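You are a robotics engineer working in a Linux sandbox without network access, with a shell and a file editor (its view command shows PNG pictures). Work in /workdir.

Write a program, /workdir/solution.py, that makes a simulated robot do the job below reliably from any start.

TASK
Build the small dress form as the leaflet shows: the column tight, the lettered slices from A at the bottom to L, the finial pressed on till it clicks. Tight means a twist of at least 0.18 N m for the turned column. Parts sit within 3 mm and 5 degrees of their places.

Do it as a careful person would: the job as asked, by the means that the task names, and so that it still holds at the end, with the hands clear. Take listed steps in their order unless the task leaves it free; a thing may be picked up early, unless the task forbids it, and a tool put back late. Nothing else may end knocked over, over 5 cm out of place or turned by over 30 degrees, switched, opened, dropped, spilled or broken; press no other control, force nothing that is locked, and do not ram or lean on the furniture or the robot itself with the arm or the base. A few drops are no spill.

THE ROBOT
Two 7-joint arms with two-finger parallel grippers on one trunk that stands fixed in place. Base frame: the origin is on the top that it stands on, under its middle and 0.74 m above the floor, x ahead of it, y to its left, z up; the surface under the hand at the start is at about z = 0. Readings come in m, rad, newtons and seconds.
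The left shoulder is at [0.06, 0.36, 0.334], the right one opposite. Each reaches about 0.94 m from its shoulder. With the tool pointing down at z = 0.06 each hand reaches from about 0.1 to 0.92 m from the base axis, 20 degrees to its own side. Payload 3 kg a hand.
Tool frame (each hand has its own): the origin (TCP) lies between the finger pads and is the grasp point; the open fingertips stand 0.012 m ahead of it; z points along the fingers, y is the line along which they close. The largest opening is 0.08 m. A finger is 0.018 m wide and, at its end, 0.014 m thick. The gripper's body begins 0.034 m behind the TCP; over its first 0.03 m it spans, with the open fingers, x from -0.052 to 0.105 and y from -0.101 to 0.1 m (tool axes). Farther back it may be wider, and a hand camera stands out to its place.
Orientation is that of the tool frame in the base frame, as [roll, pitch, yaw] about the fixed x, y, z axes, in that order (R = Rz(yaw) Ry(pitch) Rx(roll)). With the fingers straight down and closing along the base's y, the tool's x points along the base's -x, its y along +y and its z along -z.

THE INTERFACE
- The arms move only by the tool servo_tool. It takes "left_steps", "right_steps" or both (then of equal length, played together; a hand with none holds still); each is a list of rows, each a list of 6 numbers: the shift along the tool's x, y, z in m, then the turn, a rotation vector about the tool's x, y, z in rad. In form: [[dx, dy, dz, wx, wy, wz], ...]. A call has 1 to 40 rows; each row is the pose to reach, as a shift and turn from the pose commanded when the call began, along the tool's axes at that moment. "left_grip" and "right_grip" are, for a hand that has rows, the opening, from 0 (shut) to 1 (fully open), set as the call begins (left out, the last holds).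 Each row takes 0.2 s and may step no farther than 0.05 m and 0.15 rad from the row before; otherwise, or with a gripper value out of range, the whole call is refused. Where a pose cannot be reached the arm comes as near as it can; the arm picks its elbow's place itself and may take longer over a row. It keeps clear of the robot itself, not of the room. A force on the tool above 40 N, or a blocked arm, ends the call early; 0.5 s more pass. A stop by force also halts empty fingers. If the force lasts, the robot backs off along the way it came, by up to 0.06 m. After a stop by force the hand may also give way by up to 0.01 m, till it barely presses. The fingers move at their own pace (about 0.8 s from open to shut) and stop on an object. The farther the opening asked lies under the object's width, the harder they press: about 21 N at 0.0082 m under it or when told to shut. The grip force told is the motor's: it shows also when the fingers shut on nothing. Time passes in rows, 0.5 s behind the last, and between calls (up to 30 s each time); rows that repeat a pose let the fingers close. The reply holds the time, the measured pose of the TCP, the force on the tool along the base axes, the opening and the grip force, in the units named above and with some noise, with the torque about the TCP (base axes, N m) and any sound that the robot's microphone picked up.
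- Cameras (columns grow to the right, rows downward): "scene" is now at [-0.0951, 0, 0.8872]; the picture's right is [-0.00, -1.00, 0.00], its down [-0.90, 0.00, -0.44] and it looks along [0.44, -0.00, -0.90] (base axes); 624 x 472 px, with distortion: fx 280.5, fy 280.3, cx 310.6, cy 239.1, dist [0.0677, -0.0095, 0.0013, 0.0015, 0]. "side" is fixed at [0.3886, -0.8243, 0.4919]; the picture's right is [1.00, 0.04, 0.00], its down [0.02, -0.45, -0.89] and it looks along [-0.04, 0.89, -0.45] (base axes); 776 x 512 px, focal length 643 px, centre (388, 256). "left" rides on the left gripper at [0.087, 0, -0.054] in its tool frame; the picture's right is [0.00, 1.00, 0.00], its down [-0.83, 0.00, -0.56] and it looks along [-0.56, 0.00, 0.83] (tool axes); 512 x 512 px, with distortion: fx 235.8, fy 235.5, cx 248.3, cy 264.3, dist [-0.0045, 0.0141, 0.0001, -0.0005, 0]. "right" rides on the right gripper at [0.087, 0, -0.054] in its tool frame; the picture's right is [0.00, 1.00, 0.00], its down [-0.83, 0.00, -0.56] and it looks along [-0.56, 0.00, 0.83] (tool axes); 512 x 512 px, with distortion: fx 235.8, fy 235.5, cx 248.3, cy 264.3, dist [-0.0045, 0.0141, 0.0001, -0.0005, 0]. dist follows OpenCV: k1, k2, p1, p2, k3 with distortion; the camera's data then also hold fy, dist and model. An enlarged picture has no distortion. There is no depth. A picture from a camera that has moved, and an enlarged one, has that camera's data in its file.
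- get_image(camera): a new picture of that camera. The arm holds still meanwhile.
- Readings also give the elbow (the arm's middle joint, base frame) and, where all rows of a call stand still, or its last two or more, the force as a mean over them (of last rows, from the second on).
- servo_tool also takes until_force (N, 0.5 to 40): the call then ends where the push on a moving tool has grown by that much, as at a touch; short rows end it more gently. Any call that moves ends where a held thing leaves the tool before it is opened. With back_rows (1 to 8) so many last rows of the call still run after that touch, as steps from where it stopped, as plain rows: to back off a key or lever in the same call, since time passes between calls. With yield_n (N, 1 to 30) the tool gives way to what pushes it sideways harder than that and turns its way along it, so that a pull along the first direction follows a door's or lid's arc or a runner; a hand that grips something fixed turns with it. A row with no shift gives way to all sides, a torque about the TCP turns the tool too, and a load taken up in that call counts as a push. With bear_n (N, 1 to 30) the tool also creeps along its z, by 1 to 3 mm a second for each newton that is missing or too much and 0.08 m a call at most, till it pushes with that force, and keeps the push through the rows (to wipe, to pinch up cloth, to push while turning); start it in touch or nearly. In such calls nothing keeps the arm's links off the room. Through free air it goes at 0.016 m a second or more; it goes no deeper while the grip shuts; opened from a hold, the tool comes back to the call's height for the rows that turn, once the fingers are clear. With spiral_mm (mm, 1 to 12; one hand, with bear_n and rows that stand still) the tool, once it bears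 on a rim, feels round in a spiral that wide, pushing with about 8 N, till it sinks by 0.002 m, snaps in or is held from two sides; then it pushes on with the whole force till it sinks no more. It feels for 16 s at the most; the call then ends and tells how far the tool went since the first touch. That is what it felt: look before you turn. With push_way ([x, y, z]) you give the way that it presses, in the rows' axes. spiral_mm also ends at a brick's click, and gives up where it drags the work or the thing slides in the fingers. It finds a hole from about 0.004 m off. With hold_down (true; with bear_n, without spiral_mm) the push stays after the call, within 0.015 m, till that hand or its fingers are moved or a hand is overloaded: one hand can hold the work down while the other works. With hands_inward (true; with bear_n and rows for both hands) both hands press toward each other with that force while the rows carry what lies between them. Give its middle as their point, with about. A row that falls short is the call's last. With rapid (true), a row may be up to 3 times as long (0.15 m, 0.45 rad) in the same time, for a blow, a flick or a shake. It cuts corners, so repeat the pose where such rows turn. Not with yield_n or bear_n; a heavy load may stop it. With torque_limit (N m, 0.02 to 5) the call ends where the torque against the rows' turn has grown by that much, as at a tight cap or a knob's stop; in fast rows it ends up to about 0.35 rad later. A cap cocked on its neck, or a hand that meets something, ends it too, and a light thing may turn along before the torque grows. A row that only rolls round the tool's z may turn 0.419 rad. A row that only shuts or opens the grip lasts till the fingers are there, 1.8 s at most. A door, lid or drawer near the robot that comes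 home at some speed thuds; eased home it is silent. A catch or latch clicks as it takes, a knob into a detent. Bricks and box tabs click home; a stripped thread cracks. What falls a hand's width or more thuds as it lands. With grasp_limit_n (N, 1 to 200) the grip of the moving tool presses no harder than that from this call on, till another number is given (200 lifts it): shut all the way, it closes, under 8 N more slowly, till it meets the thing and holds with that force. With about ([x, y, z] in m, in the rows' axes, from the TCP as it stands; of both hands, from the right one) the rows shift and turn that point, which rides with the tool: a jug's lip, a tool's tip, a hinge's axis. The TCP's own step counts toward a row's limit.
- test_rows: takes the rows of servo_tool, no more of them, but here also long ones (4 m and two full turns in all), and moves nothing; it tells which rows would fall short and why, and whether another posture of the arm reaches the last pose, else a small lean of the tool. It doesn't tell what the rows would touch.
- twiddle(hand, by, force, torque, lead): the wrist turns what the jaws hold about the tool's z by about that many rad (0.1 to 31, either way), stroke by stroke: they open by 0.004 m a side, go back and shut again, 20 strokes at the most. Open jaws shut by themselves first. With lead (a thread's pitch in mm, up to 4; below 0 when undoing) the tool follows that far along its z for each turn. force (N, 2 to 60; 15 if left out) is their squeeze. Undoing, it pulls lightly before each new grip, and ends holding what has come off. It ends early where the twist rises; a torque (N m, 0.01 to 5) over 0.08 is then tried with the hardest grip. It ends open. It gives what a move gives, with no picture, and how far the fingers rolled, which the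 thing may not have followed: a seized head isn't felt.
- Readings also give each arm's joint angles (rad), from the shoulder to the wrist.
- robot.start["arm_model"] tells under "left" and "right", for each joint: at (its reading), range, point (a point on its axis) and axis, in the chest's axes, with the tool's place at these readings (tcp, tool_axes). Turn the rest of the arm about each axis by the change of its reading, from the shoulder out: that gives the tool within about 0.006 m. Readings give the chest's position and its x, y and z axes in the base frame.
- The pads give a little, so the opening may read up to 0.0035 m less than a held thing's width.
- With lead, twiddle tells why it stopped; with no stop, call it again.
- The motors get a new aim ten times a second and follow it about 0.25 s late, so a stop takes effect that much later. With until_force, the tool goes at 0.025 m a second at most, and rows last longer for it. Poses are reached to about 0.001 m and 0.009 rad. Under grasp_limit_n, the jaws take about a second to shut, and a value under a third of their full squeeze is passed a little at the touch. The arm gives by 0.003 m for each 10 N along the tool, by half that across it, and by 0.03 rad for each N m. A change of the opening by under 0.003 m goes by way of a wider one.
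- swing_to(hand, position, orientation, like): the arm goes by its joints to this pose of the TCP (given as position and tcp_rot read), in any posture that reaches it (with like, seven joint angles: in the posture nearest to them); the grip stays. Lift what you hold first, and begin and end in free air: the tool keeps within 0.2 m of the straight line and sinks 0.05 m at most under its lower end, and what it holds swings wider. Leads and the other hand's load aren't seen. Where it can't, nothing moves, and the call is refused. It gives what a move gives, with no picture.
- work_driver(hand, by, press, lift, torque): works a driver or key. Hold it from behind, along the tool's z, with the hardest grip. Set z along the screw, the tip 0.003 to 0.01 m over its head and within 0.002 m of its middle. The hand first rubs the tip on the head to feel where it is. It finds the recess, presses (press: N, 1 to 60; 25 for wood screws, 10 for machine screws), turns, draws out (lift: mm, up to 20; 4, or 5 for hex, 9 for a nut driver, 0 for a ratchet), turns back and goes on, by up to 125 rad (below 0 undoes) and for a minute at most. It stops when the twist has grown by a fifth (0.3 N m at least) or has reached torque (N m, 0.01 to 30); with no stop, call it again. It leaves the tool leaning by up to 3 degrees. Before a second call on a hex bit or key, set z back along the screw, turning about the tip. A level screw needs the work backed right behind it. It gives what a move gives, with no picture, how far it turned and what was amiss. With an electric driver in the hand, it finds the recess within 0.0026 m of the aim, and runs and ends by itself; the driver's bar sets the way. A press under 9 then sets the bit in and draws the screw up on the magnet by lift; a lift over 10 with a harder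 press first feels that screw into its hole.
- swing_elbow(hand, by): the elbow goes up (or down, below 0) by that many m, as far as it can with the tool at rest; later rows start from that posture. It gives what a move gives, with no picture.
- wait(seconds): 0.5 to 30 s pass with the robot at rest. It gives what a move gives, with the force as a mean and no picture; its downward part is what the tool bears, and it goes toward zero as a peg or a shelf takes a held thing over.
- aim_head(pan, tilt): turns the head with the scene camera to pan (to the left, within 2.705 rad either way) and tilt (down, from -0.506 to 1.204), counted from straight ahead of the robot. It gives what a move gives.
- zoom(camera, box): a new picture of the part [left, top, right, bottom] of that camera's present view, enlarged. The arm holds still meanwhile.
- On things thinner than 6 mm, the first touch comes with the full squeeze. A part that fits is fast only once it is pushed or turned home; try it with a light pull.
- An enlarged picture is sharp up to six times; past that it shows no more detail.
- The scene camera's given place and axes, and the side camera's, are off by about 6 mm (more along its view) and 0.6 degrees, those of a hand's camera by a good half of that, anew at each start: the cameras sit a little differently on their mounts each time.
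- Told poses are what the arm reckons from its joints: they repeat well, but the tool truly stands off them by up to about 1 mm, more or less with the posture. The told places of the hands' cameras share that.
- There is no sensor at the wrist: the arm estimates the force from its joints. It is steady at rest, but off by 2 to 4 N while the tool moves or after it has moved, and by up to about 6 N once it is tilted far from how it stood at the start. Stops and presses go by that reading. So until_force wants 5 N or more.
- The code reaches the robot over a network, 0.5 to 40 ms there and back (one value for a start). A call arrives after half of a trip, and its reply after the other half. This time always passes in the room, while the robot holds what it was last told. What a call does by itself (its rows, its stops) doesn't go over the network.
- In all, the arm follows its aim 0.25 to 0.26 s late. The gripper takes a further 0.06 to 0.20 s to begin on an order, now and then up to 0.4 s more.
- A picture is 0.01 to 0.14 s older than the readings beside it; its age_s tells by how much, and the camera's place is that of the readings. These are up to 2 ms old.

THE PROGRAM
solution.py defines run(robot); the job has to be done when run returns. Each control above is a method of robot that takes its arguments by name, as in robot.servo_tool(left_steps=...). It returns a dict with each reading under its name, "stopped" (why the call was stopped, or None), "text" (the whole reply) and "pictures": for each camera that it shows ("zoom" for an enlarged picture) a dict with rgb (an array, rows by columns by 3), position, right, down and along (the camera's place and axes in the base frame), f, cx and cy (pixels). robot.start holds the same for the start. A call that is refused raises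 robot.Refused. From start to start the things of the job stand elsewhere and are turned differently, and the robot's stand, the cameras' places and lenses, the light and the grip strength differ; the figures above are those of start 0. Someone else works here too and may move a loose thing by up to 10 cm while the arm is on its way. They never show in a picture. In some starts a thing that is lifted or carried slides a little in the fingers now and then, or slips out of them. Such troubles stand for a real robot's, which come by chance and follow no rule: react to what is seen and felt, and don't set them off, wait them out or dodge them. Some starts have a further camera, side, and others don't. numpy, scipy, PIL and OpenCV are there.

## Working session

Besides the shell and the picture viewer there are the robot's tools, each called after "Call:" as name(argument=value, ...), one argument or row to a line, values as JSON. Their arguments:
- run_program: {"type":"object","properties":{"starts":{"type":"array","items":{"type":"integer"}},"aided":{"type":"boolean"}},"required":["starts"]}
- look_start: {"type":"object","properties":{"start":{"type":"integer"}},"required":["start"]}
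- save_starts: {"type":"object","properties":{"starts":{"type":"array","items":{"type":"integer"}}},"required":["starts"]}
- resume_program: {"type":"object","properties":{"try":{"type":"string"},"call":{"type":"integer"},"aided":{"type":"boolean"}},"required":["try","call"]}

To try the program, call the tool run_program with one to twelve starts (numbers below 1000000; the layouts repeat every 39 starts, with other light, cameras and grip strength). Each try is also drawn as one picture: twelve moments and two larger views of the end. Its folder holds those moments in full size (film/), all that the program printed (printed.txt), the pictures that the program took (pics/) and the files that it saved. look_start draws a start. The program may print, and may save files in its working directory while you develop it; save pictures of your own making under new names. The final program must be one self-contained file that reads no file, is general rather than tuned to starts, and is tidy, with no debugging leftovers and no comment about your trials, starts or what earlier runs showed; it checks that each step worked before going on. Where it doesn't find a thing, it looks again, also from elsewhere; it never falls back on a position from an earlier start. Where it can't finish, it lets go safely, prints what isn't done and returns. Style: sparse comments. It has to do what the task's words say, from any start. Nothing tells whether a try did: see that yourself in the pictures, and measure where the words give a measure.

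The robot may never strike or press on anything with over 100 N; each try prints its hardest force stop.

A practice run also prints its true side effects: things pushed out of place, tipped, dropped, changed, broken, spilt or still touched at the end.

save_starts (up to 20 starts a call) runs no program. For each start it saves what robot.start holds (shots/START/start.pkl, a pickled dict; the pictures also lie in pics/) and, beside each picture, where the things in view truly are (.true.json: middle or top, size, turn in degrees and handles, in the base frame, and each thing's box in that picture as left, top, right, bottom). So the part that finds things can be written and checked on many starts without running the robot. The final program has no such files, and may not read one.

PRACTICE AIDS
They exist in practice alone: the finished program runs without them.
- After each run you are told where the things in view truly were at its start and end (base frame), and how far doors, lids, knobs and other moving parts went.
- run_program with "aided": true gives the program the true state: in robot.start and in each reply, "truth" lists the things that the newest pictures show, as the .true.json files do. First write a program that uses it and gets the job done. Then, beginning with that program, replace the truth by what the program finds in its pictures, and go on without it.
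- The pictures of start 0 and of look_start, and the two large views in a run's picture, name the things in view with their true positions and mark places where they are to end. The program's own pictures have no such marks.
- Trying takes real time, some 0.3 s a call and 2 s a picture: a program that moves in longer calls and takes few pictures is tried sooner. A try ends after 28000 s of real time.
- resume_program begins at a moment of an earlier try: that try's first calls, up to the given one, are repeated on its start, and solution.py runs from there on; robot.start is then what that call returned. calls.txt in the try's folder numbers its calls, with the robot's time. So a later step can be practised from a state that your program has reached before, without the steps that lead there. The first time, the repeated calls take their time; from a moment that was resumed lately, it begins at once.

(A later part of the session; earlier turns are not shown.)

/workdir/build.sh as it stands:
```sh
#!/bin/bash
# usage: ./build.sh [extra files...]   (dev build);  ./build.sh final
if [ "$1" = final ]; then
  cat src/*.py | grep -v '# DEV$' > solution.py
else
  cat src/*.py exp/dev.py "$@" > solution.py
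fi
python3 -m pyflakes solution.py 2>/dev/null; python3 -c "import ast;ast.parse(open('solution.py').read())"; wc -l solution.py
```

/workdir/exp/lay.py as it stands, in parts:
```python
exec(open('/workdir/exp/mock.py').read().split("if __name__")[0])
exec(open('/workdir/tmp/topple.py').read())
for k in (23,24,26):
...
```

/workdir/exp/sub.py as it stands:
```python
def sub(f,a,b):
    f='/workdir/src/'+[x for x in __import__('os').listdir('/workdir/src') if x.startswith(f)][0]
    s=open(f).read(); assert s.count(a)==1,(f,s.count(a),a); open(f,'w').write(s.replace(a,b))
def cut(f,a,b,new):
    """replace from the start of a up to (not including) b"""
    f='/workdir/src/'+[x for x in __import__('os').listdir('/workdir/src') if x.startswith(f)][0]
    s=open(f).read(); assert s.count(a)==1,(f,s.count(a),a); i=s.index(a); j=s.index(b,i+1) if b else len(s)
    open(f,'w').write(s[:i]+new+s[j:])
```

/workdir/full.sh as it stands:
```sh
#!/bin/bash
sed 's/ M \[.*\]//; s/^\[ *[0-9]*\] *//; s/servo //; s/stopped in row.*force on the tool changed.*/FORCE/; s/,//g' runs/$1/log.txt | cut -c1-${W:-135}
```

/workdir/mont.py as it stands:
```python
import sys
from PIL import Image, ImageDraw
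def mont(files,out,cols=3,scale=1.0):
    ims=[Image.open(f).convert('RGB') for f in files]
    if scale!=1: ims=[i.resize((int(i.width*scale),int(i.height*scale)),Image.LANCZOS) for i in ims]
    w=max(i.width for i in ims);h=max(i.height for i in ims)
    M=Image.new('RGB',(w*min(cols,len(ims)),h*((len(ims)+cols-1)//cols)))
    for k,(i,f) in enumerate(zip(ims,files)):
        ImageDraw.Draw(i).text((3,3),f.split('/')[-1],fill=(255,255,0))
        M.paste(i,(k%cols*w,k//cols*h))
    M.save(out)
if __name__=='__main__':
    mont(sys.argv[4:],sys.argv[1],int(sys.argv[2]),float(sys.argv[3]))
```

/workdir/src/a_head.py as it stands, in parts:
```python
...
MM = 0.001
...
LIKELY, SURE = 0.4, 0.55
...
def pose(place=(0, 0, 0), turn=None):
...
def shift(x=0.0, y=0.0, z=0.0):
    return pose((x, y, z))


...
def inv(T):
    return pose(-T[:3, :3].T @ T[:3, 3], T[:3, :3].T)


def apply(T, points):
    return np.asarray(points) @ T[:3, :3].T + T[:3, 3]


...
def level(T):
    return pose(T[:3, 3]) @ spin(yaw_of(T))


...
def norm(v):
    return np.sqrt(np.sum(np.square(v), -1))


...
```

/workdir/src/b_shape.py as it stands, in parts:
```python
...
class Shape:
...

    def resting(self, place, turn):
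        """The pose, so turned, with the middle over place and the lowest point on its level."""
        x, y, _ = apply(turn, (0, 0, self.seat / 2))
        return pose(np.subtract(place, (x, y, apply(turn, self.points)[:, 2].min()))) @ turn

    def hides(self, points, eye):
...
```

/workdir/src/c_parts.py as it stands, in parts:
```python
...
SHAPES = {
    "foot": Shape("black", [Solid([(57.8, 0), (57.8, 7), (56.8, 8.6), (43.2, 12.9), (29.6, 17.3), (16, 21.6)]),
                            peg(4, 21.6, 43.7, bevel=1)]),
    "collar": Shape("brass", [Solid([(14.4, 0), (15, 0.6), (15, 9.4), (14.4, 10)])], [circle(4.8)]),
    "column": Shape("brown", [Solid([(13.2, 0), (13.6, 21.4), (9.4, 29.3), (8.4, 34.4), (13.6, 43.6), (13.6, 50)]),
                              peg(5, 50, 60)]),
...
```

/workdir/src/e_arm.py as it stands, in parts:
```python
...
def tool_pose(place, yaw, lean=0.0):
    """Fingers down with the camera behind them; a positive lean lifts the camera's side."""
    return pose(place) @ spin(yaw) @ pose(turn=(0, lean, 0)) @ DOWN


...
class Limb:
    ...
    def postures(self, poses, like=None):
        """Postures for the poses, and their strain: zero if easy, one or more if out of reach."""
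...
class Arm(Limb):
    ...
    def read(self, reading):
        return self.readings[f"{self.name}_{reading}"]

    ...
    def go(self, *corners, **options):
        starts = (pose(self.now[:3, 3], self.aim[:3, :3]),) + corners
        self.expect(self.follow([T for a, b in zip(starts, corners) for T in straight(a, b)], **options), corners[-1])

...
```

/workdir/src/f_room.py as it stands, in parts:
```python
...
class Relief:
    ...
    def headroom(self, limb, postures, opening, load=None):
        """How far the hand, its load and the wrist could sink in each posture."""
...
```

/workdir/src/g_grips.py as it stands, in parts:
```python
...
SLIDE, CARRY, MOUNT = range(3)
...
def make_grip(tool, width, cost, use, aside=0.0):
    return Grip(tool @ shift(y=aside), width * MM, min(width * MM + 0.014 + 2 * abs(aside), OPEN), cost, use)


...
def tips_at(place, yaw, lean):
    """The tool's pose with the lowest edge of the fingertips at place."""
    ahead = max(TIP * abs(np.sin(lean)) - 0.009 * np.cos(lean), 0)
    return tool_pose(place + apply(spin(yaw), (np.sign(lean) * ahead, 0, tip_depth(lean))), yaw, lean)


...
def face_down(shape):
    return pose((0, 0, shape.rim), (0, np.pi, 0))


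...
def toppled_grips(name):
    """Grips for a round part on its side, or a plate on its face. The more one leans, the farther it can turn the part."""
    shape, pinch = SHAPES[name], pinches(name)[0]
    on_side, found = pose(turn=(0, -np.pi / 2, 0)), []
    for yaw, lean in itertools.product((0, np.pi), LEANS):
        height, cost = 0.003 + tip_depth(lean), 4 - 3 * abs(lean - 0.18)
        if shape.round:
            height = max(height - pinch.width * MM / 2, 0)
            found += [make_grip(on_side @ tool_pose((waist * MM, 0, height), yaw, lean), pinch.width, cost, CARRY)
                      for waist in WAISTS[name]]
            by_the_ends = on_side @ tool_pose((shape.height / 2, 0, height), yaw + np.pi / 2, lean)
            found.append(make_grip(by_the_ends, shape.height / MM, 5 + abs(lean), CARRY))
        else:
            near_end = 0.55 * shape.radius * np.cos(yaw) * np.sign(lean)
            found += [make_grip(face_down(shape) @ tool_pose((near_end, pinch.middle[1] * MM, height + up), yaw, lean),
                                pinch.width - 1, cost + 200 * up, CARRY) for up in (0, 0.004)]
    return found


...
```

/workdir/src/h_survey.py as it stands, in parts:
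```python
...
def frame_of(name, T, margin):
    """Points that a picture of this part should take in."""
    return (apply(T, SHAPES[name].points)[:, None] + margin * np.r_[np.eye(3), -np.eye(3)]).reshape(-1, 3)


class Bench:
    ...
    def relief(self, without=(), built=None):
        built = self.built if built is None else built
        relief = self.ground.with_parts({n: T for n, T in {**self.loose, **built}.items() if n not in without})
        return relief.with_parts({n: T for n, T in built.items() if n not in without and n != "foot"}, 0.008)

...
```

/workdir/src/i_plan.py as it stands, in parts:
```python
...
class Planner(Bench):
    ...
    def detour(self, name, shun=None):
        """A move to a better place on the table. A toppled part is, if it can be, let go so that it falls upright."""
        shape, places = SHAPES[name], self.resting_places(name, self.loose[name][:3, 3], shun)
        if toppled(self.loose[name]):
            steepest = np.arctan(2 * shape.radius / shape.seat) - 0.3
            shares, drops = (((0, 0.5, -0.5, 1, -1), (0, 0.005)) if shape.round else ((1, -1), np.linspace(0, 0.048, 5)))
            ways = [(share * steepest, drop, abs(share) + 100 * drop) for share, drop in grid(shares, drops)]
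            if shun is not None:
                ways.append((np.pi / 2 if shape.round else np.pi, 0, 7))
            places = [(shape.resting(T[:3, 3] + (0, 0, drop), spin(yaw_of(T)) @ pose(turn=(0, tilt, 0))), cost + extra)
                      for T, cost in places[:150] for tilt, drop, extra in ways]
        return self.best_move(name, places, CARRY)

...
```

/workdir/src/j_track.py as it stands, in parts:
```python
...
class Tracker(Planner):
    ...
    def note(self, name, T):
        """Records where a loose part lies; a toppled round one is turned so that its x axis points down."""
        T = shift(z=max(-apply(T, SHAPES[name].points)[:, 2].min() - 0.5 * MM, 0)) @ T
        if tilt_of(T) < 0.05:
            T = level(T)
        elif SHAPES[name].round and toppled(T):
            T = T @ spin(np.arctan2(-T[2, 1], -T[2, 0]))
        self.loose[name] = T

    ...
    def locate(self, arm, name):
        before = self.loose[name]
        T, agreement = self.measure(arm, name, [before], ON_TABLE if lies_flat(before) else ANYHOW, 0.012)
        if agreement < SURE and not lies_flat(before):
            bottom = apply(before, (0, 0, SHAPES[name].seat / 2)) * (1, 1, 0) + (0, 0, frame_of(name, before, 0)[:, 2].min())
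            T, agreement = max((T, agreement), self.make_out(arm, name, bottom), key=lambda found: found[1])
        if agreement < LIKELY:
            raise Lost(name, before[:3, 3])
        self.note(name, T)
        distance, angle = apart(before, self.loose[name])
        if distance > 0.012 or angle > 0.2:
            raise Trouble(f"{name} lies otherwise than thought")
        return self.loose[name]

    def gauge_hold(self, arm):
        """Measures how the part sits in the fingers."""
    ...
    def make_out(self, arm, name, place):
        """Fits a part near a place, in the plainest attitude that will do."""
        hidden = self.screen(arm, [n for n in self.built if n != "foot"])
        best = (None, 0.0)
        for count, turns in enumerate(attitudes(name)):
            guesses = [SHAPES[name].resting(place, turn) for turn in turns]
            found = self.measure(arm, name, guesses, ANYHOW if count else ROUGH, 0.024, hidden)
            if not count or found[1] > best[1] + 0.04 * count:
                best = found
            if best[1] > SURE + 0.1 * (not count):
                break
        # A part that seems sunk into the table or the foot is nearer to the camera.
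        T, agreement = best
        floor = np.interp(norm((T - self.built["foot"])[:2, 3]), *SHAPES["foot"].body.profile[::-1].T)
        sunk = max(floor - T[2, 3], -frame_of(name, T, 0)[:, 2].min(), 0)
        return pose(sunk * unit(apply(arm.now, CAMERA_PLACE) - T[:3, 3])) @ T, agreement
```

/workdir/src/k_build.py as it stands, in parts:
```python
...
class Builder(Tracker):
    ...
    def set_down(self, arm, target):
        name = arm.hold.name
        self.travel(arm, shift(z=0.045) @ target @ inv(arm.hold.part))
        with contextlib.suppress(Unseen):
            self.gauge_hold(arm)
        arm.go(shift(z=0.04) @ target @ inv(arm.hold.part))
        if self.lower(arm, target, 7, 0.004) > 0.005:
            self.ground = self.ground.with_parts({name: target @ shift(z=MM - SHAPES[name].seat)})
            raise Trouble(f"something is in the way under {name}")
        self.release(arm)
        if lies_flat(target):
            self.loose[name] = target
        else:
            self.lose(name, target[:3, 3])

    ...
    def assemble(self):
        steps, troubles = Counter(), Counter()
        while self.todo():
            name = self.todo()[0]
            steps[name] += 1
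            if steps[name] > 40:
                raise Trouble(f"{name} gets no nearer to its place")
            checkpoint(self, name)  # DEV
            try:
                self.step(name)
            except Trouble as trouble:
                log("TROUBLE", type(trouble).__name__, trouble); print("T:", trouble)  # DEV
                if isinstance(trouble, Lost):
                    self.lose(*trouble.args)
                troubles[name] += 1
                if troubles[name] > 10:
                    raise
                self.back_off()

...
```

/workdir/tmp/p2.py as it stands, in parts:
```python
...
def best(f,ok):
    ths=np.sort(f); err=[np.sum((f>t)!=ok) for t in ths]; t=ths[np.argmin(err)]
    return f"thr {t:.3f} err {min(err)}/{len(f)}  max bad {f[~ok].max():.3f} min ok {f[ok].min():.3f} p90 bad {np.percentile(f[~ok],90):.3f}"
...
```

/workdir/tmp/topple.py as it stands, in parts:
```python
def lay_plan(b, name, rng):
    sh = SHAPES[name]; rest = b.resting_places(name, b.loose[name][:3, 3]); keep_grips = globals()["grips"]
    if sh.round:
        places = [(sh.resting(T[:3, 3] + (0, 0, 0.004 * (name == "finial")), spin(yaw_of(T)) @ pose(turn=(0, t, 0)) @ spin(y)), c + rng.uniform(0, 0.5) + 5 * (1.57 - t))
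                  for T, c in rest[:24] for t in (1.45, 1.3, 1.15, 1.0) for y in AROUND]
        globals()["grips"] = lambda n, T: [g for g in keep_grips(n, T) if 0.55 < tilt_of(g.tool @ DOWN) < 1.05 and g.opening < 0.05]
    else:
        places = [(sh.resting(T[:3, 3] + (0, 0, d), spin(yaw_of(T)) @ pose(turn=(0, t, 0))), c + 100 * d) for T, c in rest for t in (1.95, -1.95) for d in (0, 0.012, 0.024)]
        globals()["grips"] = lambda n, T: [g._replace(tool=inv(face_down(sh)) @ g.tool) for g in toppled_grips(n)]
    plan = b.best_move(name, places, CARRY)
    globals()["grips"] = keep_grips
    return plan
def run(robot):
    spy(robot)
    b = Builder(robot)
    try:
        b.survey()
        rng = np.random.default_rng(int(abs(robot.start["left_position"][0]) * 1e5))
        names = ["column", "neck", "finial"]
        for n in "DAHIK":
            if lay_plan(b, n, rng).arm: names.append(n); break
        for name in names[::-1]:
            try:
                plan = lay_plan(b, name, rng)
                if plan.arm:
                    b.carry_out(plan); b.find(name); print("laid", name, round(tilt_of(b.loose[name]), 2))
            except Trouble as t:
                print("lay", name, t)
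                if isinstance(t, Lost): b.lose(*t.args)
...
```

```bash
cd /workdir && for s in 23 26 32; do echo "== $s"; W=110 ./full.sh 025_start$s | grep -B4 "did not close on D" | grep -v "TROUBLE\|^--" | cut -c1-80 | sed 's/ F .*//' | awk 'NR%4!=0'; done; for s in 23 24 26 32; do echo "== $s"; W=125 ./full.sh 025_start$s | awk '/^STEP/{f=1} f' | grep -E "PLAN|TROUBLE" | sed -E 's/ grip [0-9.]+//; s/ \[[-0-9. ]+\] yaw [-0-9.]+ up \[[-0-9.]+ [-0-9.]+//; s/PLAN //; s/TROUBLE //; s/ use / u/; s/ lean / l/' | tr '\n' ';'; echo; done
```

```text
== 23
332.1 l [316.5 75.0 28.4] yaw 2.39 gap 61.8
measure 43 D 0.79 [302.0 90.3 20.0] yaw -43.4 up [-0.001 0.006 -1.0] moved [-0.0
333.6 l [316.5 74.9 28.5] yaw 2.39 gap 0.0
461.4 r [309.4 103.2 28.7] yaw 0.94 gap 62.1
measure 59 D 0.74 [316.7 122.7 19.5] yaw -117.6 up [-0.285 0.132 -0.949] moved [
462.8 r [309.3 103.2 28.9] yaw 0.94 gap 0.0
== 26
350.4 l [405.8 273.2 29.1] yaw 3.14 gap 62.4
measure 53 D 0.69 [383.8 272.6 19.1] yaw 179.5 up [0.012 0.004 -1.0] moved [0.0 
351.8 l [405.9 273.2 29.2] yaw 3.14 gap 0.0
400.9 r [387.1 290.2 28.5] yaw 2.02 gap 61.7
measure 62 D 0.75 [373.0 306.3 20.5] yaw 123.0 up [-0.257 -0.148 -0.955] moved [
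402.4 r [387.2 290.1 28.7] yaw 2.02 gap 0.0
== 32
== 23
column right 4.6 l0.85 u1 1.0];neck right 5.2 l0.49 u1 0.948];finial right 3.8 l0.56 u1 0.984];finial lies otherwise than thought;finial right 6.4 l0.49 u1 0.984];D left 9.2 l0.46 u1 0.45];the fingers did not close on D;D left 8.9 l1.01 u1 0.45];D has moved or fallen;D right 16.9 l0.29 u0 -0.949];A right 0.6 l0.0 u1 1.0];D right 10.5 l0.58 u1 0.45];the fingers did not close on D;
== 24
neck left 6.2 l0.54 u1 0.948];finial left 3.9 l0.52 u1 0.984];something is in the way under finial;finial left 5.2 l0.18 u1 0.937];finial lies otherwise than thought;finial right 6.7 l0.84 u1 0.984];
== 26
column left 4.3 l0.49 u1 1.0];neck right 5.4 l0.5 u1 0.948];neck lies otherwise than thought;neck left 0.1 l0.27 u2 1.0];neck lies otherwise than thought;neck left 6.9 l0.5 u1 0.948];finial right 4.6 l0.85 u1 0.984];D left 4.6 l0.57 u1 1.0];D lies otherwise than thought;D left 7.3 l0.69 u1 0.45];the fingers did not close on D;D right 8.6 l0.51 u1 0.45];D lies otherwise than thought;D right 2.3 l0.37 u2 1.0];D lies otherwise than thought;D right 11.7 l0.59 u1 0.45];the fingers did not close on D;D right 13.6 l0.59 u1 0.45];D has moved or fallen;D right 18.5 l0.33 u0 -0.962];
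== 32
column right 4.3 l0.5 u1 1.0];neck left 5.0 l0.5 u1 0.948];something is in the way under neck;neck right 6.2 l0.46 u1 0.948];finial right 3.8 l0.64 u1 0.984];finial lies otherwise than thought;finial right 5.6 l0.59 u1 1.0];something is in the way of the fingers at finial;finial right 8.6 l0.5 u1 0.984];
```

```bash
cd /workdir && python3 mont.py tmp/m.png 4 0.6 runs/025_start23/m04[345]*.jpg runs/025_start23/m059*.jpg runs/025_start26/m05[345]*.jpg runs/025_start26/m062*.jpg; W=120 ./full.sh 025_start26 | grep -E "measure.* D " | sed 's/ moved.*//' | tail -22
```

```text
measure 49 D 0.38 [383.4 273.1 7.3] yaw -0.2 up [-0.0 -0.0 1.0]
measure 50 D 0.38 [383.2 274.9 7.7] yaw 179.0 up [-0.037 -0.129 0.991]
measure 51 D 0.96 [383.2 273.1 19.6] yaw 179.8 up [0.009 0.002 -1.0]
measure 52 D 0.77 [383.9 273.0 19.8] yaw 179.7 up [-0.008 0.006 -1.0]
measure 53 D 0.69 [383.8 272.6 19.1] yaw 179.5 up [0.012 0.004 -1.0]
measure 54 D 0.19 [390.9 272.1 21.5] yaw 178.4 up [0.055 -0.093 -0.994]
measure 55 D 0.16 [403.7 293.9 -2.3] yaw -179.3 up [-0.002 0.0 1.0]
measure 56 D 0.77 [367.8 304.5 8.3] yaw 126.3 up [0.253 0.154 0.955]
measure 57 D 0.37 [370.0 305.0 7.9] yaw 124.9 up [0.232 0.133 0.964]
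measure 58 D 0.17 [371.2 305.5 6.6] yaw 131.7 up [0.001 -0.001 1.0]
measure 59 D 0.39 [370.0 305.0 7.6] yaw 125.0 up [0.231 0.132 0.964]
measure 60 D 0.86 [372.4 306.3 20.0] yaw 124.7 up [-0.244 -0.142 -0.959]
measure 61 D 0.81 [372.7 306.5 20.6] yaw 124.8 up [-0.248 -0.143 -0.958]
measure 62 D 0.75 [373.0 306.3 20.5] yaw 123.0 up [-0.257 -0.148 -0.955]
measure 63 D 0.06 [366.1 304.9 25.1] yaw 133.8 up [-0.213 -0.243 -0.947]
measure 64 D 0.07 [335.8 344.1 0.6] yaw 147.0 up [-0.0 0.0 1.0]
measure 65 D 0.27 [342.3 326.5 7.7] yaw 154.0 up [-0.198 0.16 0.967]
measure 66 D 0.12 [335.3 348.7 15.8] yaw -70.6 up [0.046 0.145 -0.988]
measure 67 D 0.31 [272.6 412.1 1.7] yaw 136.6 up [0.002 -0.0 1.0]
measure 68 D 0.43 [271.7 410.8 4.6] yaw 136.0 up [0.149 0.091 0.985]
measure 69 D 0.86 [273.5 411.9 17.2] yaw 135.5 up [-0.212 -0.171 -0.962]
measure 70 D 0.77 [273.6 412.5 20.9] yaw 132.6 up [-0.214 -0.199 -0.956]
```

View /workdir/tmp/m.png

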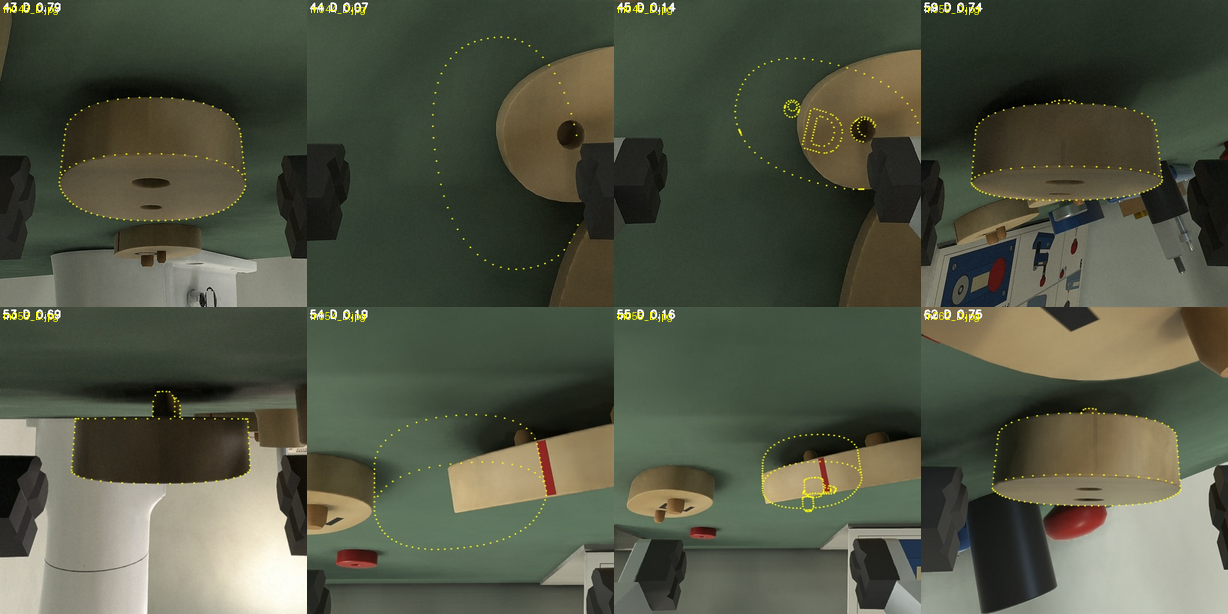

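```bash
cd /workdir && for s in 24 32; do W=120 ./full.sh 025_start$s | grep -B3 -A5 "in the way under [nf]" | sed 's/ moved.*//' | cut -c1-90; done; W=150 ./full.sh 025_start32 | grep -B4 -A3 "in the way of the" | cut -c1-100;  W=120 ./full.sh 025_start23 | grep -E "measure.* finial " | sed 's/ moved.*//' | sed -n 4,13p
```

```text
measure 26 finial 0.76 [317.8 -170.8 47.0] yaw 135.1 up [-0.36 0.373 0.855]
239.5 l [321.9 -174.1 54.0] yaw 2.36 gap 15.8 F [-3.6 1.4 -0.7]
241.9 l [322.0 -174.6 25.2] yaw 2.36 gap 15.8 F [-3.0 0.5 -1.9] FORCE
TROUBLE something is in the way under finial
243.4 l [420.4 -173.9 165.2] yaw 2.36 gap 15.8 F [-4.0 1.8 0.0]
STEP finial t 243.4
246.5 l swing [424.3 -172.4 64.7] yaw 2.36 gap 15.8 F [-0.7 -0.3 2.1]
measure 27 finial 0.92 [426.1 -174.5 50.6] yaw 134.7 up [-0.547 0.555 0.626]
247.3 l [424.2 -171.9 59.9] yaw 2.35 gap 15.8 F [-2.2 0.4 1.0]
measure 28 neck 0.85 [437.4 320.6 50.6] yaw 179.9 up [-0.6 -0.004 0.8]
232.6 l [444.1 319.7 60.3] yaw -0.02 gap 24.7 F [0.1 0.5 0.6]
235.1 l [444.3 319.7 29.7] yaw -0.01 gap 24.7 F [0.7 0.3 -1.8] FORCE
TROUBLE something is in the way under neck
236.8 l [345.9 320.3 169.4] yaw -0.02 gap 24.7 F [0.5 1.0 -0.6]
237.7 r [241.2 -82.4 158.8] yaw 0.84 gap 41.9 F [0.8 4.0 0.9]
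STEP neck t 237.7
241.8 r swing [419.9 -534.1 404.1] yaw -0.45 gap 41.9 F [0.6 -1.8 0.1]
244.6 l swing [403.3 200.4 70.5] yaw 0.00 gap 24.7 F [0.2 0.2 1.1]
measure 39 finial 0.88 [472.5 -277.1 8.6] yaw 179.7 up [1.0 -0.01 -0.005] moved [-1.0 0.3 -0.4 4.7 1
323.5 r [486.2 -277.4 35.6] yaw 3.13 gap 30.7 F [2.0 0.5 2.3]
324.9 r [487.1 -277.4 23.9] yaw 3.13 gap 30.7 F [2.1 0.6 1.2] FORCE
325.7 r [487.1 -277.4 24.1] yaw 3.13 gap 30.7 F [2.4 0.2 0.9]
TROUBLE something is in the way of the fingers at finial
327.1 r [487.1 -277.9 164.4] yaw 3.13 gap 30.7 F [1.0 1.6 -0.6]
STEP finial t 327.1
PLAN finial right 8.6 grip 2.0 lean 0.5 use 1 [180.0 -202.7 6.3] yaw -90.0 up [-0.0 -0.177 0.984]
measure 11 finial 0.44 [451.6 -329.0 0.6] yaw -0.0 up [0.001 -0.001 1.0]
measure 12 finial 0.75 [444.5 -328.8 -3.6] yaw -0.1 up [0.833 -0.024 0.553]
measure 33 finial 0.62 [443.7 -327.5 2.5] yaw -1.7 up [0.873 -0.057 0.485]
measure 34 finial 0.51 [442.7 -327.9 1.6] yaw -3.7 up [0.94 0.005 0.341]
measure 35 finial 0.39 [454.4 -328.4 -4.8] yaw 0.0 up [0.0 0.001 1.0]
measure 36 finial 0.44 [445.0 -327.5 -0.5] yaw -22.5 up [0.659 -0.072 0.748]
measure 37 finial 0.56 [441.9 -328.1 8.2] yaw -0.0 up [1.0 -0.019 0.005]
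measure 38 finial 0.82 [441.5 -328.0 7.9] yaw 178.9 up [1.0 -0.016 -0.003]
measure 39 finial 0.74 [441.7 -328.1 8.4] yaw 179.1 up [1.0 -0.015 -0.006]
measure 40 finial 0.9 [211.9 -132.2 51.4] yaw -179.9 up [-0.157 -0.003 0.988]
```

```bash
cd /workdir && python3 - <<'E'
exec(open('/workdir/exp/sub.py').read())
sub('b','''    def resting(self, place, turn):
        """The pose, so turned, with the middle over place and the lowest point on its level."""
        x, y, _ = apply(turn, (0, 0, self.seat / 2))
        return pose(np.subtract(place, (x, y, apply(turn, self.points)[:, 2].min()))) @ turn
''','''    def footing(self, T):
        """The place under the part's middle, level with its lowest point."""
        return np.r_[apply(T, (0, 0, self.seat / 2))[:2], apply(T, self.points)[:, 2].min()]

    def resting(self, place, turn):
        return pose(place - self.footing(turn)) @ turn
''')
sub('g','''            near_end = 0.55 * shape.radius * np.cos(yaw) * np.sign(lean)
            found += [make_grip(face_down(shape) @ tool_pose((near_end, pinch.middle[1] * MM, height + up), yaw, lean),
                                pinch.width - 1, cost + 200 * up, CARRY) for up in (0, 0.004)]
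''','''            found += [make_grip(face_down(shape) @ tips_at(np.r_[pinch.middle, tip] * MM, yaw, lean), pinch.width, cost + tip / 4, CARRY)
                      for tip in (2, 6.5)]
''')
sub('i','np.linspace(0, 0.048, 5)','np.linspace(0.01, 0.06, 6)')
sub('j','''            bottom = apply(before, (0, 0, SHAPES[name].seat / 2)) * (1, 1, 0) + (0, 0, frame_of(name, before, 0)[:, 2].min())
            T, agreement = max((T, agreement), self.make_out(arm, name, bottom), key=lambda found: found[1])
''','''            T, agreement = max((T, agreement), self.make_out(arm, name, SHAPES[name].footing(before)), key=lambda found: found[1])
''')
sub('j','''        if distance > 0.012 or angle > 0.2:''','''        if distance > 0.012 or angle > 0.2 or norm((before - self.loose[name])[2, :3]) > 0.08:''')
sub('j','''shift(z=max(-apply(T, SHAPES[name].points)[:, 2].min() - 0.5 * MM, 0))''','''shift(z=max(-SHAPES[name].footing(T)[2] - 0.5 * MM, 0))''')
sub('j','''-frame_of(name, T, 0)[:, 2].min(), 0)''','''-SHAPES[name].footing(T)[2], 0)''')
sub('j','''            if best[1] > SURE + 0.1 * (not count):''','''            if not count and best[1] > SURE + 0.1:''')
sub('k','''            self.gauge_hold(arm)
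        arm.go(shift(z=0.04)''','''            self.gauge_hold(arm)
        # A part that has turned in the fingers is put straight only if the hand has room to lean.
        if self.relief().headroom(arm, arm.postures([target @ inv(arm.hold.part)], arm.posture)[0], arm.gap)[0] < -MM:
            target = SHAPES[name].resting(SHAPES[name].footing(target), arm.now @ arm.hold.part)
        arm.go(shift(z=0.04)''')
sub('k','troubles[name] > 10','troubles[name] > 14')
s=open('tmp/topple.py').read()
s=s.replace("(0, 0.012, 0.024)]","(0.01, 0.02, 0.03, 0.04)]").replace('''names = ["column", "neck", "finial"]
        for n in "DAHIK":
            if lay_plan(b, n, rng).arm: names.append(n); break''','''names = []
        for n in "DGLAHIK":
            if len(names) < 2 and n in b.loose and lay_plan(b, n, rng).arm: names.append(n)''')
open('tmp/topple.py','w').write(s)
E
./build.sh tmp/topple.py; time V=1 OMP_NUM_THREADS=1 python3 exp/conv.py 0 30 | grep -E "of| [DF] "
```

```text
2083 solution.py
27 of 30 Counter({0: 13, 1: 11, 4: 1, 3: 1, 2: 1})
3 L8 D [0.18 0.18] r0.30: [r 15.8 w0 t2.90 d0] [r 10.4 w49 t1.10 d30]
4 L9 F [0.47 0.03] r0.11: [r 17.4 w0 t2.90 d0] [r 16.9 w0 t2.90 d0] room [r 16.7 w0 t2.90 d0] [r 12.8 w40 t1.06 d40]
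8 L17 D [ 0.28 -0.18] r0.23: [r 10.1 w49 t1.10 d30]
9 L23 F [ 0.49 -0.37] r0.33: [r 12.9 w40 t1.06 d40]
13 L2 D [0.47 0.13] r0.11: [r 17.5 w0 t2.90 d0] [r 17.4 w0 t2.90 d0] [r 12.6 w49 t3.14 d0] [l 9.7 w49 t1.10 d30]
14 L5 F [ 0.34 -0.19] r0.15: [l 15.7 w0 t2.90 d0] [l 13.3 w40 t1.06 d40]
18 L12 D [ 0.44 -0.18] r0.10: [r 16.0 w0 t2.90 d0] [l 12.4 w49 t1.10 d30]
19 L13 F [ 0.43 -0.15] r0.11: [r 15.9 w0 t2.90 d0] [r 13.7 w40 t1.06 d50]
23 L26 D [ 0.36 -0.13] r0.12: [l 10.7 w49 t1.10 d30]
24 L0 F [ 0.53 -0.23] r0.30: [l 15.6 w0 t2.90 d0] [l 13.3 w40 t1.06 d40]
28 L9 D [ 0.34 -0.13] r0.17: [r 10.4 w49 t1.10 d30]
29 L11 F [ 0.45 -0.31] r0.31: [r 16.9 w0 t2.90 d0] [l 15.4 w40 t1.06 d50]
real	5m33.169s
user	8m50.364s
sys	0m48.651s
```

Call:
run_program(
  starts=[23,26,32],
)

```text
start 23: the program crashed; ended at 148 s after 89 calls; force stops 0; side effects: df slice4 is still touched; picture: runs/026_start23/film.png
truly, at the start (base frame, m): form foot middle [0.377, -0.063, 0.022], turned -90.0 degrees; column collar middle [0.263, -0.04, 0.005], turned 162.0 degrees; hip plate middle [0.482, -0.015, 0.011], turned -88.0 degrees; form slice middle [0.384, 0.089, 0.01], turned 115.0 degrees; form slice middle [0.281, -0.403, 0.01], turned -74.0 degrees; form slice middle [0.147, 0.234, 0.01], turned 118.0 degrees; form slice middle [0.331, -0.211, 0.01], turned 107.0 degrees; form slice middle [0.484, 0.194, 0.01], turned 20.0 degrees; form slice middle [0.517, -0.359, 0.01], turned 170.0 degrees; form slice middle [0.476, 0.079, 0.01], turned -89.0 degrees; form slice middle [0.236, -0.269, 0.01], turned -61.0 degrees; form slice middle [0.346, 0.231, 0.01], turned 120.0 degrees; form slice middle [0.386, -0.345, 0.01], turned 73.0 degrees; form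 slice middle [0.165, 0.0, 0.01], turned 171.0 degrees; form slice middle [0.443, -0.224, 0.011], turned -10.0 degrees; form neck middle [0.139, 0.105, 0.019], turned 57.0 degrees
truly, at the end (base frame, m): form foot middle [0.377, -0.063, 0.022], turned -90.0 degrees; column collar middle [0.263, -0.04, 0.005], turned 162.0 degrees; hip plate middle [0.482, -0.015, 0.011], turned -88.0 degrees; form slice middle [0.383, 0.089, 0.01], turned 115.0 degrees; form slice middle [0.281, -0.403, 0.01], turned -74.0 degrees; form slice middle [0.147, 0.234, 0.01], turned 118.0 degrees; form slice middle [0.356, -0.128, 0.046], turned 166.0 degrees; form slice middle [0.484, 0.194, 0.01], turned 20.0 degrees; form slice middle [0.517, -0.359, 0.01], turned 170.0 degrees; form slice middle [0.476, 0.079, 0.01], turned -89.0 degrees; form slice middle [0.236, -0.269, 0.01], turned -61.0 degrees; form slice middle [0.346, 0.231, 0.01], turned 120.0 degrees; form slice middle [0.386, -0.345, 0.01], turned 73.0 degrees; form slice middle [0.165, 0.0, 0.01], turned 171.0 degrees; form slice middle [0.315, 0.114, 0.011], turned 108.0 degrees; form neck middle [0.139, 0.105, 0.019], turned 57.0 degrees
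laid L 3.07
lay D D has moved or fallen
Traceback (most recent call last):
  File "solution.py", line 2076, in run
    try: b.step(name)
         ~~~~~~^^^^^^
  File "solution.py", line 1949, in step
    return self.carry_out(plan if plan.arm else self.make_room(name))
           ~~~~~~~~~~~~~~^^^^^^^^^^^^^^^^^^^^^^^^^^^^^^^^^^^^^^^^^^^^
  File "solution.py", line 1919, in carry_out
    (self.mount if use == MOUNT else self.set_down)(arm, target)
    ~~~~~~~~~~~~~~~~~~~~~~~~~~~~~~~~~~~~~~~~~~~~~~~^^^^^^^^^^^^^
  File "solution.py", line 1831, in mount
    target, left = self.fit_on(arm, target)
                   ~~~~~~~~~~~^^^^^^^^^^^^^
  File "solution.py", line 1809, in fit_on
    self.travel(arm, self.lookout(arm, target @ inv(arm.hold.part), pin))
                     ~~~~~~~~~~~~^^^^^^^^^^^^^^^^^^^^^^^^^^^^^^^^^^^^^^^
  File "solution.py", line 1794, in lookout
    points = apply(self.built[name], shape.points[shape.points[:, 2] >= shape.rim])
                   ~~~~~~~~~~^^^^^^
KeyError: 'C'

start 26: the program ran to its end; ended at 251 s after 144 calls; force stops 0; side effects: none; picture: runs/026_start26/film.png
truly, at the start (base frame, m): form foot middle [0.369, -0.017, 0.022], turned -83.0 degrees; column collar middle [0.259, 0.072, 0.005], turned -85.0 degrees; hip plate middle [0.484, -0.017, 0.011], turned 86.0 degrees; form slice middle [0.352, 0.103, 0.01], turned 12.0 degrees; form slice middle [0.255, -0.376, 0.01], turned -58.0 degrees; form slice middle [0.108, 0.193, 0.01], turned -119.0 degrees; form slice middle [0.409, -0.187, 0.01], turned -126.0 degrees; form slice middle [0.425, 0.212, 0.01], turned 145.0 degrees; form slice middle [0.471, -0.316, 0.01], turned 110.0 degrees; form slice middle [0.49, 0.099, 0.01], turned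 -80.0 degrees; form slice middle [0.282, -0.2, 0.01], turned -93.0 degrees; form slice middle [0.22, 0.226, 0.01], turned 140.0 degrees; form slice middle [0.363, -0.35, 0.01], turned -169.0 degrees; form slice middle [0.187, 0.008, 0.01], turned 86.0 degrees; form slice middle [0.498, -0.144, 0.011], turned 100.0 degrees; form neck middle [0.302, 0.32, 0.019], turned 71.0 degrees
truly, at the end (base frame, m): form foot middle [0.369, -0.017, 0.022], turned -83.0 degrees; column collar middle [0.259, 0.072, 0.005], turned -85.0 degrees; hip plate middle [0.484, -0.017, 0.011], turned 86.0 degrees; form slice middle [0.352, 0.103, 0.01], turned 12.0 degrees; form slice middle [0.255, -0.376, 0.01], turned -58.0 degrees; form slice middle [0.108, 0.193, 0.01], turned -119.0 degrees; form slice middle [0.162, -0.175, 0.01], turned 136.0 degrees; form slice middle [0.425, 0.212, 0.01], turned 145.0 degrees; form slice middle [0.471, -0.317, 0.01], turned 110.0 degrees; form slice middle [0.39, -0.216, 0.01], turned 132.0 degrees; form slice middle [0.283, -0.2, 0.01], turned -93.0 degrees; form slice middle [0.22, 0.226, 0.01], turned 140.0 degrees; form slice middle [0.363, -0.35, 0.01], turned -169.0 degrees; form slice middle [0.187, 0.008, 0.01], turned 86.0 degrees; form slice middle [0.498, -0.144, 0.011], turned 100.0 degrees; form neck middle [0.302, 0.32, 0.019], turned 71.0 degrees
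laid G 2.8
laid D 3.14
stood D 2
stood G 4

start 32: the program ran to its end; ended at 407 s after 263 calls; force stops 1, the hardest at 40 N; side effects: none; picture: runs/026_start32/film.png
truly, at the start (base frame, m): form foot middle [0.38, -0.029, 0.022], turned -81.0 degrees; column collar middle [0.095, -0.155, 0.005], turned -7.0 degrees; hip plate middle [0.494, -0.01, 0.011], turned -94.0 degrees; form slice middle [0.465, 0.095, 0.01], turned -170.0 degrees; form slice middle [0.261, -0.259, 0.01], turned 10.0 degrees; form slice middle [0.08, 0.141, 0.01], turned -179.0 degrees; form slice middle [0.399, -0.183, 0.01], turned 69.0 degrees; form slice middle [0.37, 0.299, 0.01], turned 163.0 degrees; form slice middle [0.534, -0.312, 0.01], turned 122.0 degrees; form slice middle [0.477, 0.197, 0.01], turned -68.0 degrees; form slice middle [0.299, -0.155, 0.01], turned -6.0 degrees; form slice middle [0.337, 0.192, 0.01], turned 132.0 degrees; form slice middle [0.386, -0.288, 0.01], turned 89.0 degrees; form slice middle [0.212, 0.099, 0.01], turned 140.0 degrees; form slice middle [0.493, -0.17, 0.011], turned 39.0 degrees; form neck middle [0.284, 0.384, 0.019], turned 83.0 degrees
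truly, at the end (base frame, m): form foot middle [0.38, -0.029, 0.022], turned -81.0 degrees; column collar middle [0.095, -0.155, 0.005], turned -7.0 degrees; hip plate middle [0.494, -0.01, 0.011], turned -94.0 degrees; form slice middle [0.465, 0.095, 0.01], turned -170.0 degrees; form slice middle [0.261, -0.259, 0.01], turned 10.0 degrees; form slice middle [0.08, 0.141, 0.01], turned -179.0 degrees; form slice middle [0.416, -0.135, 0.01], turned 70.0 degrees; form slice middle [0.37, 0.299, 0.01], turned 163.0 degrees; form slice middle [0.534, -0.312, 0.01], turned 122.0 degrees; form slice middle [0.312, 0.263, 0.01], turned -178.0 degrees; form slice middle [0.299, -0.155, 0.01], turned -6.0 degrees; form slice middle [0.391, 0.16, 0.01], turned -180.0 degrees; form slice middle [0.386, -0.288, 0.01], turned 89.0 degrees; form slice middle [0.45, 0.229, 0.01], turned -180.0 degrees; form slice middle [0.232, 0.205, 0.011], turned -139.0 degrees; form neck middle [0.284, 0.384, 0.019], turned 83.0 degrees
laid L 2.9
laid G 2.8
T: the right hand was stopped on its way
T: L lies otherwise than thought
T: I has moved or fallen
T: no hand can get at L
```

```bash
cd /workdir && grep -B7 -A2 "was stopped on" runs/026_start32/log.txt | sed 's/^\[ *[0-9]*\] *//; s/,//g' | cut -c1-230; W=125 ./full.sh 026_start32 | awk '/^STEP/{f=1} f' | grep -E "PLAN|TROUBLE|measure.* [LG] " | sed -E 's/ moved.*//; s/ grip [0-9.]+//; s/measure //' | cut -c1-100
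```

```text
232.6 r servo [419.9 -534.1 403.5] yaw -0.45 gap 79.8 F [0.9 -1.9 0.2] M [-0.442 -0.501 -0.009 2.386 -0.003 1.253 0.002] hardest press of base trunk or arm so far: 40 N
236.0 l swing [110.8 655.6 404.5] yaw 1.40 gap 0.0 F [1.0 -0.7 -0.1] M [-1.363 -0.841 -0.028 2.609 -0.023 1.374 0.024] hardest press of base trunk or arm so far: 40 N
238.1 r swing [394.3 -225.5 403.8] yaw -0.36 gap 79.8 F [-0.1 -2.4 1.8] M [0.356 -0.724 0.003 2.58 0.054 1.145 0.695] hardest press of base trunk or arm so far: 40 N
241.2 r swing [321.8 298.9 79.9] yaw -0.33 gap 79.8 F [2.5 -4.8 0.8] M [1.011 0.74 0.187 1.78 0.124 0.342 1.368] hardest press of base trunk or arm so far: 40 N
241.9 r servo [323.2 298.3 60.3] yaw -0.33 gap 79.8 F [0.8 -3.0 1.4] M [1.009 0.784 0.187 1.766 0.124 0.312 1.36] hardest press of base trunk or arm so far: 40 N
measure 22 G 0.88 [306.8 262.6 19.8] yaw -177.3 up [-0.032 0.327 -0.944] moved [-0.7 1.0 -0.0 2.9 2.9 1.6] 
243.0 r servo [322.3 298.4 44.7] yaw -0.33 gap 79.8 F [1.0 -2.8 -0.6] M [1.014 0.819 0.183 1.749 0.124 0.304 1.358] hardest press of base trunk or arm so far: 40 N stopped in row 1 (right hand): the force on the tool passed its li
TROUBLE the right hand was stopped on its way
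244.1 r servo [322.3 298.4 143.9] yaw -0.33 gap 79.8 F [-0.1 -2.5 -0.8] M [1.011 0.613 0.183 1.803 0.133 0.449 1.384] hardest press of base trunk or arm so far: 40 N
STEP G t 244.1
PLAN G right 17.0 lean 0.07 use 0 [318.4 247.9 19.4] yaw -177.9 up [-0.028 0.33 -0.944]
14 G 0.91 [304.9 263.3 19.3] yaw -177.8 up [-0.028 0.319 -0.947]
15 G 0.35 [303.7 263.0 0.2] yaw 0.1 up [-0.001 -0.0 1.0]
16 G 0.47 [304.2 259.7 5.1] yaw -177.9 up [0.057 0.136 0.989]
17 G 0.95 [304.8 261.7 18.1] yaw -177.7 up [-0.028 0.331 -0.943]
PLAN G left 16.6 lean 0.42 use 0 [332.7 250.2 19.4] yaw -177.7 up [-0.028 0.331 -0.943]
18 G 0.94 [305.6 262.4 19.5] yaw -177.9 up [-0.028 0.32 -0.947]
19 G 0.34 [305.1 262.8 0.2] yaw 0.5 up [-0.001 0.0 1.0]
20 G 0.47 [305.4 259.6 4.8] yaw -177.4 up [0.058 0.143 0.988]
21 G 0.95 [306.0 261.6 18.1] yaw -177.3 up [-0.029 0.33 -0.944]
PLAN G right 17.0 lean 0.34 use 0 [333.9 250.1 19.5] yaw -177.3 up [-0.029 0.33 -0.944]
22 G 0.88 [306.8 262.6 19.8] yaw -177.3 up [-0.032 0.327 -0.944]
TROUBLE the right hand was stopped on its way
PLAN G right 17.0 lean 0.33 use 0 [334.5 251.1 19.8] yaw -177.3 up [-0.032 0.327 -0.944]
23 G 0.86 [306.6 262.4 19.7] yaw -177.2 up [-0.03 0.319 -0.947]
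24 G 0.35 [310.4 262.1 0.9] yaw 0.1 up [-0.001 0.0 1.0]
25 G 0.47 [310.6 258.7 5.1] yaw -178.2 up [0.054 0.149 0.987]
26 G 0.94 [311.2 260.8 18.4] yaw -177.8 up [-0.023 0.33 -0.944]
PLAN L right 12.6 lean 0.37 use 1 [356.0 99.0 77.1] yaw 135.0 up [0.618 -0.618 0.485]
27 L 0.3 [233.1 205.2 21.1] yaw 50.9 up [-0.162 0.227 -0.96]
28 L 0.16 [220.3 198.8 1.8] yaw -146.9 up [-0.0 -0.001 1.0]
29 L 0.25 [230.6 202.1 7.0] yaw 44.1 up [-0.215 0.326 0.92]
30 L 0.79 [229.5 209.5 21.5] yaw -139.6 up [0.35 -0.414 -0.841]
TROUBLE L lies otherwise than thought
PLAN I right 0.1 lean 0.0 use 1 [390.0 155.0 0.0] yaw 180.0 up [0.0 0.0 1.0]
TROUBLE I has
PLAN I left 0.1 lean 0.0 use 1 [390.0 155.0 0.0] yaw 180.0 up [0.0 0.0 1.0]
PLAN K right 0.3 lean 0.0 use 1 [450.0 230.0 0.0] yaw 180.0 up [0.0 0.0 1.0]
TROUBLE no hand can get at L
```

```bash
cd /workdir && grep -l "hardest press" runs/*/log.txt | tr '\n' ' '; echo; grep -m1 -B5 "hardest press" runs/026_start32/log.txt | sed 's/^\[ *[0-9]*\] *//; s/,//g' | cut -c1-200; for f in $(grep -l "hardest press" runs/02[2-5]*/log.txt); do echo $f; grep -m1 -B1 "hardest press" $f | sed 's/^\[ *[0-9]*\] *//; s/,//g' | cut -c1-200; grep -o "so far: [0-9]* N" $f | uniq | tr '\n' ' '; done
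```

```text
runs/026_start32/log.txt 
94.5 l servo [491.5 -170.4 116.5] yaw 0.68 gap 32.5 F [1.0 -0.7 0.3] M [1.199 0.721 -0.278 1.63 -0.283 0.867 1.85]
96.7 l swing [362.8 165.1 116.8] yaw 0.84 gap 32.5 F [-0.5 0.2 0.5] M [0.442 0.298 0.028 2.309 0.197 1.316 1.019]
98.7 l swing [230.9 192.7 102.5] yaw 0.70 gap 32.5 F [-0.7 2.7 -1.7] M [-0.028 0.483 0.082 2.63 0.829 1.543 0.045]
measure 3 L 0.61 [221.0 180.9 108.5] yaw -134.2 up [0.654 0.659 -0.372] moved [0.5 -0.1 0.2 -2.8 2.0 -2.6] 
99.5 l servo [230.6 192.2 96.8] yaw 0.72 gap 32.5 F [-0.7 2.5 -1.5] M [-0.026 0.504 0.084 2.621 0.829 1.534 0.038]
102.4 l servo [231.2 192.3 58.2] yaw 0.96 gap 32.5 F [0.4 2.7 -1.2] M [-0.021 0.639 0.082 2.555 0.833 1.475 0.0] the left wrist leant on something up to 42 N hardest press of base trunk or arm so far:
```

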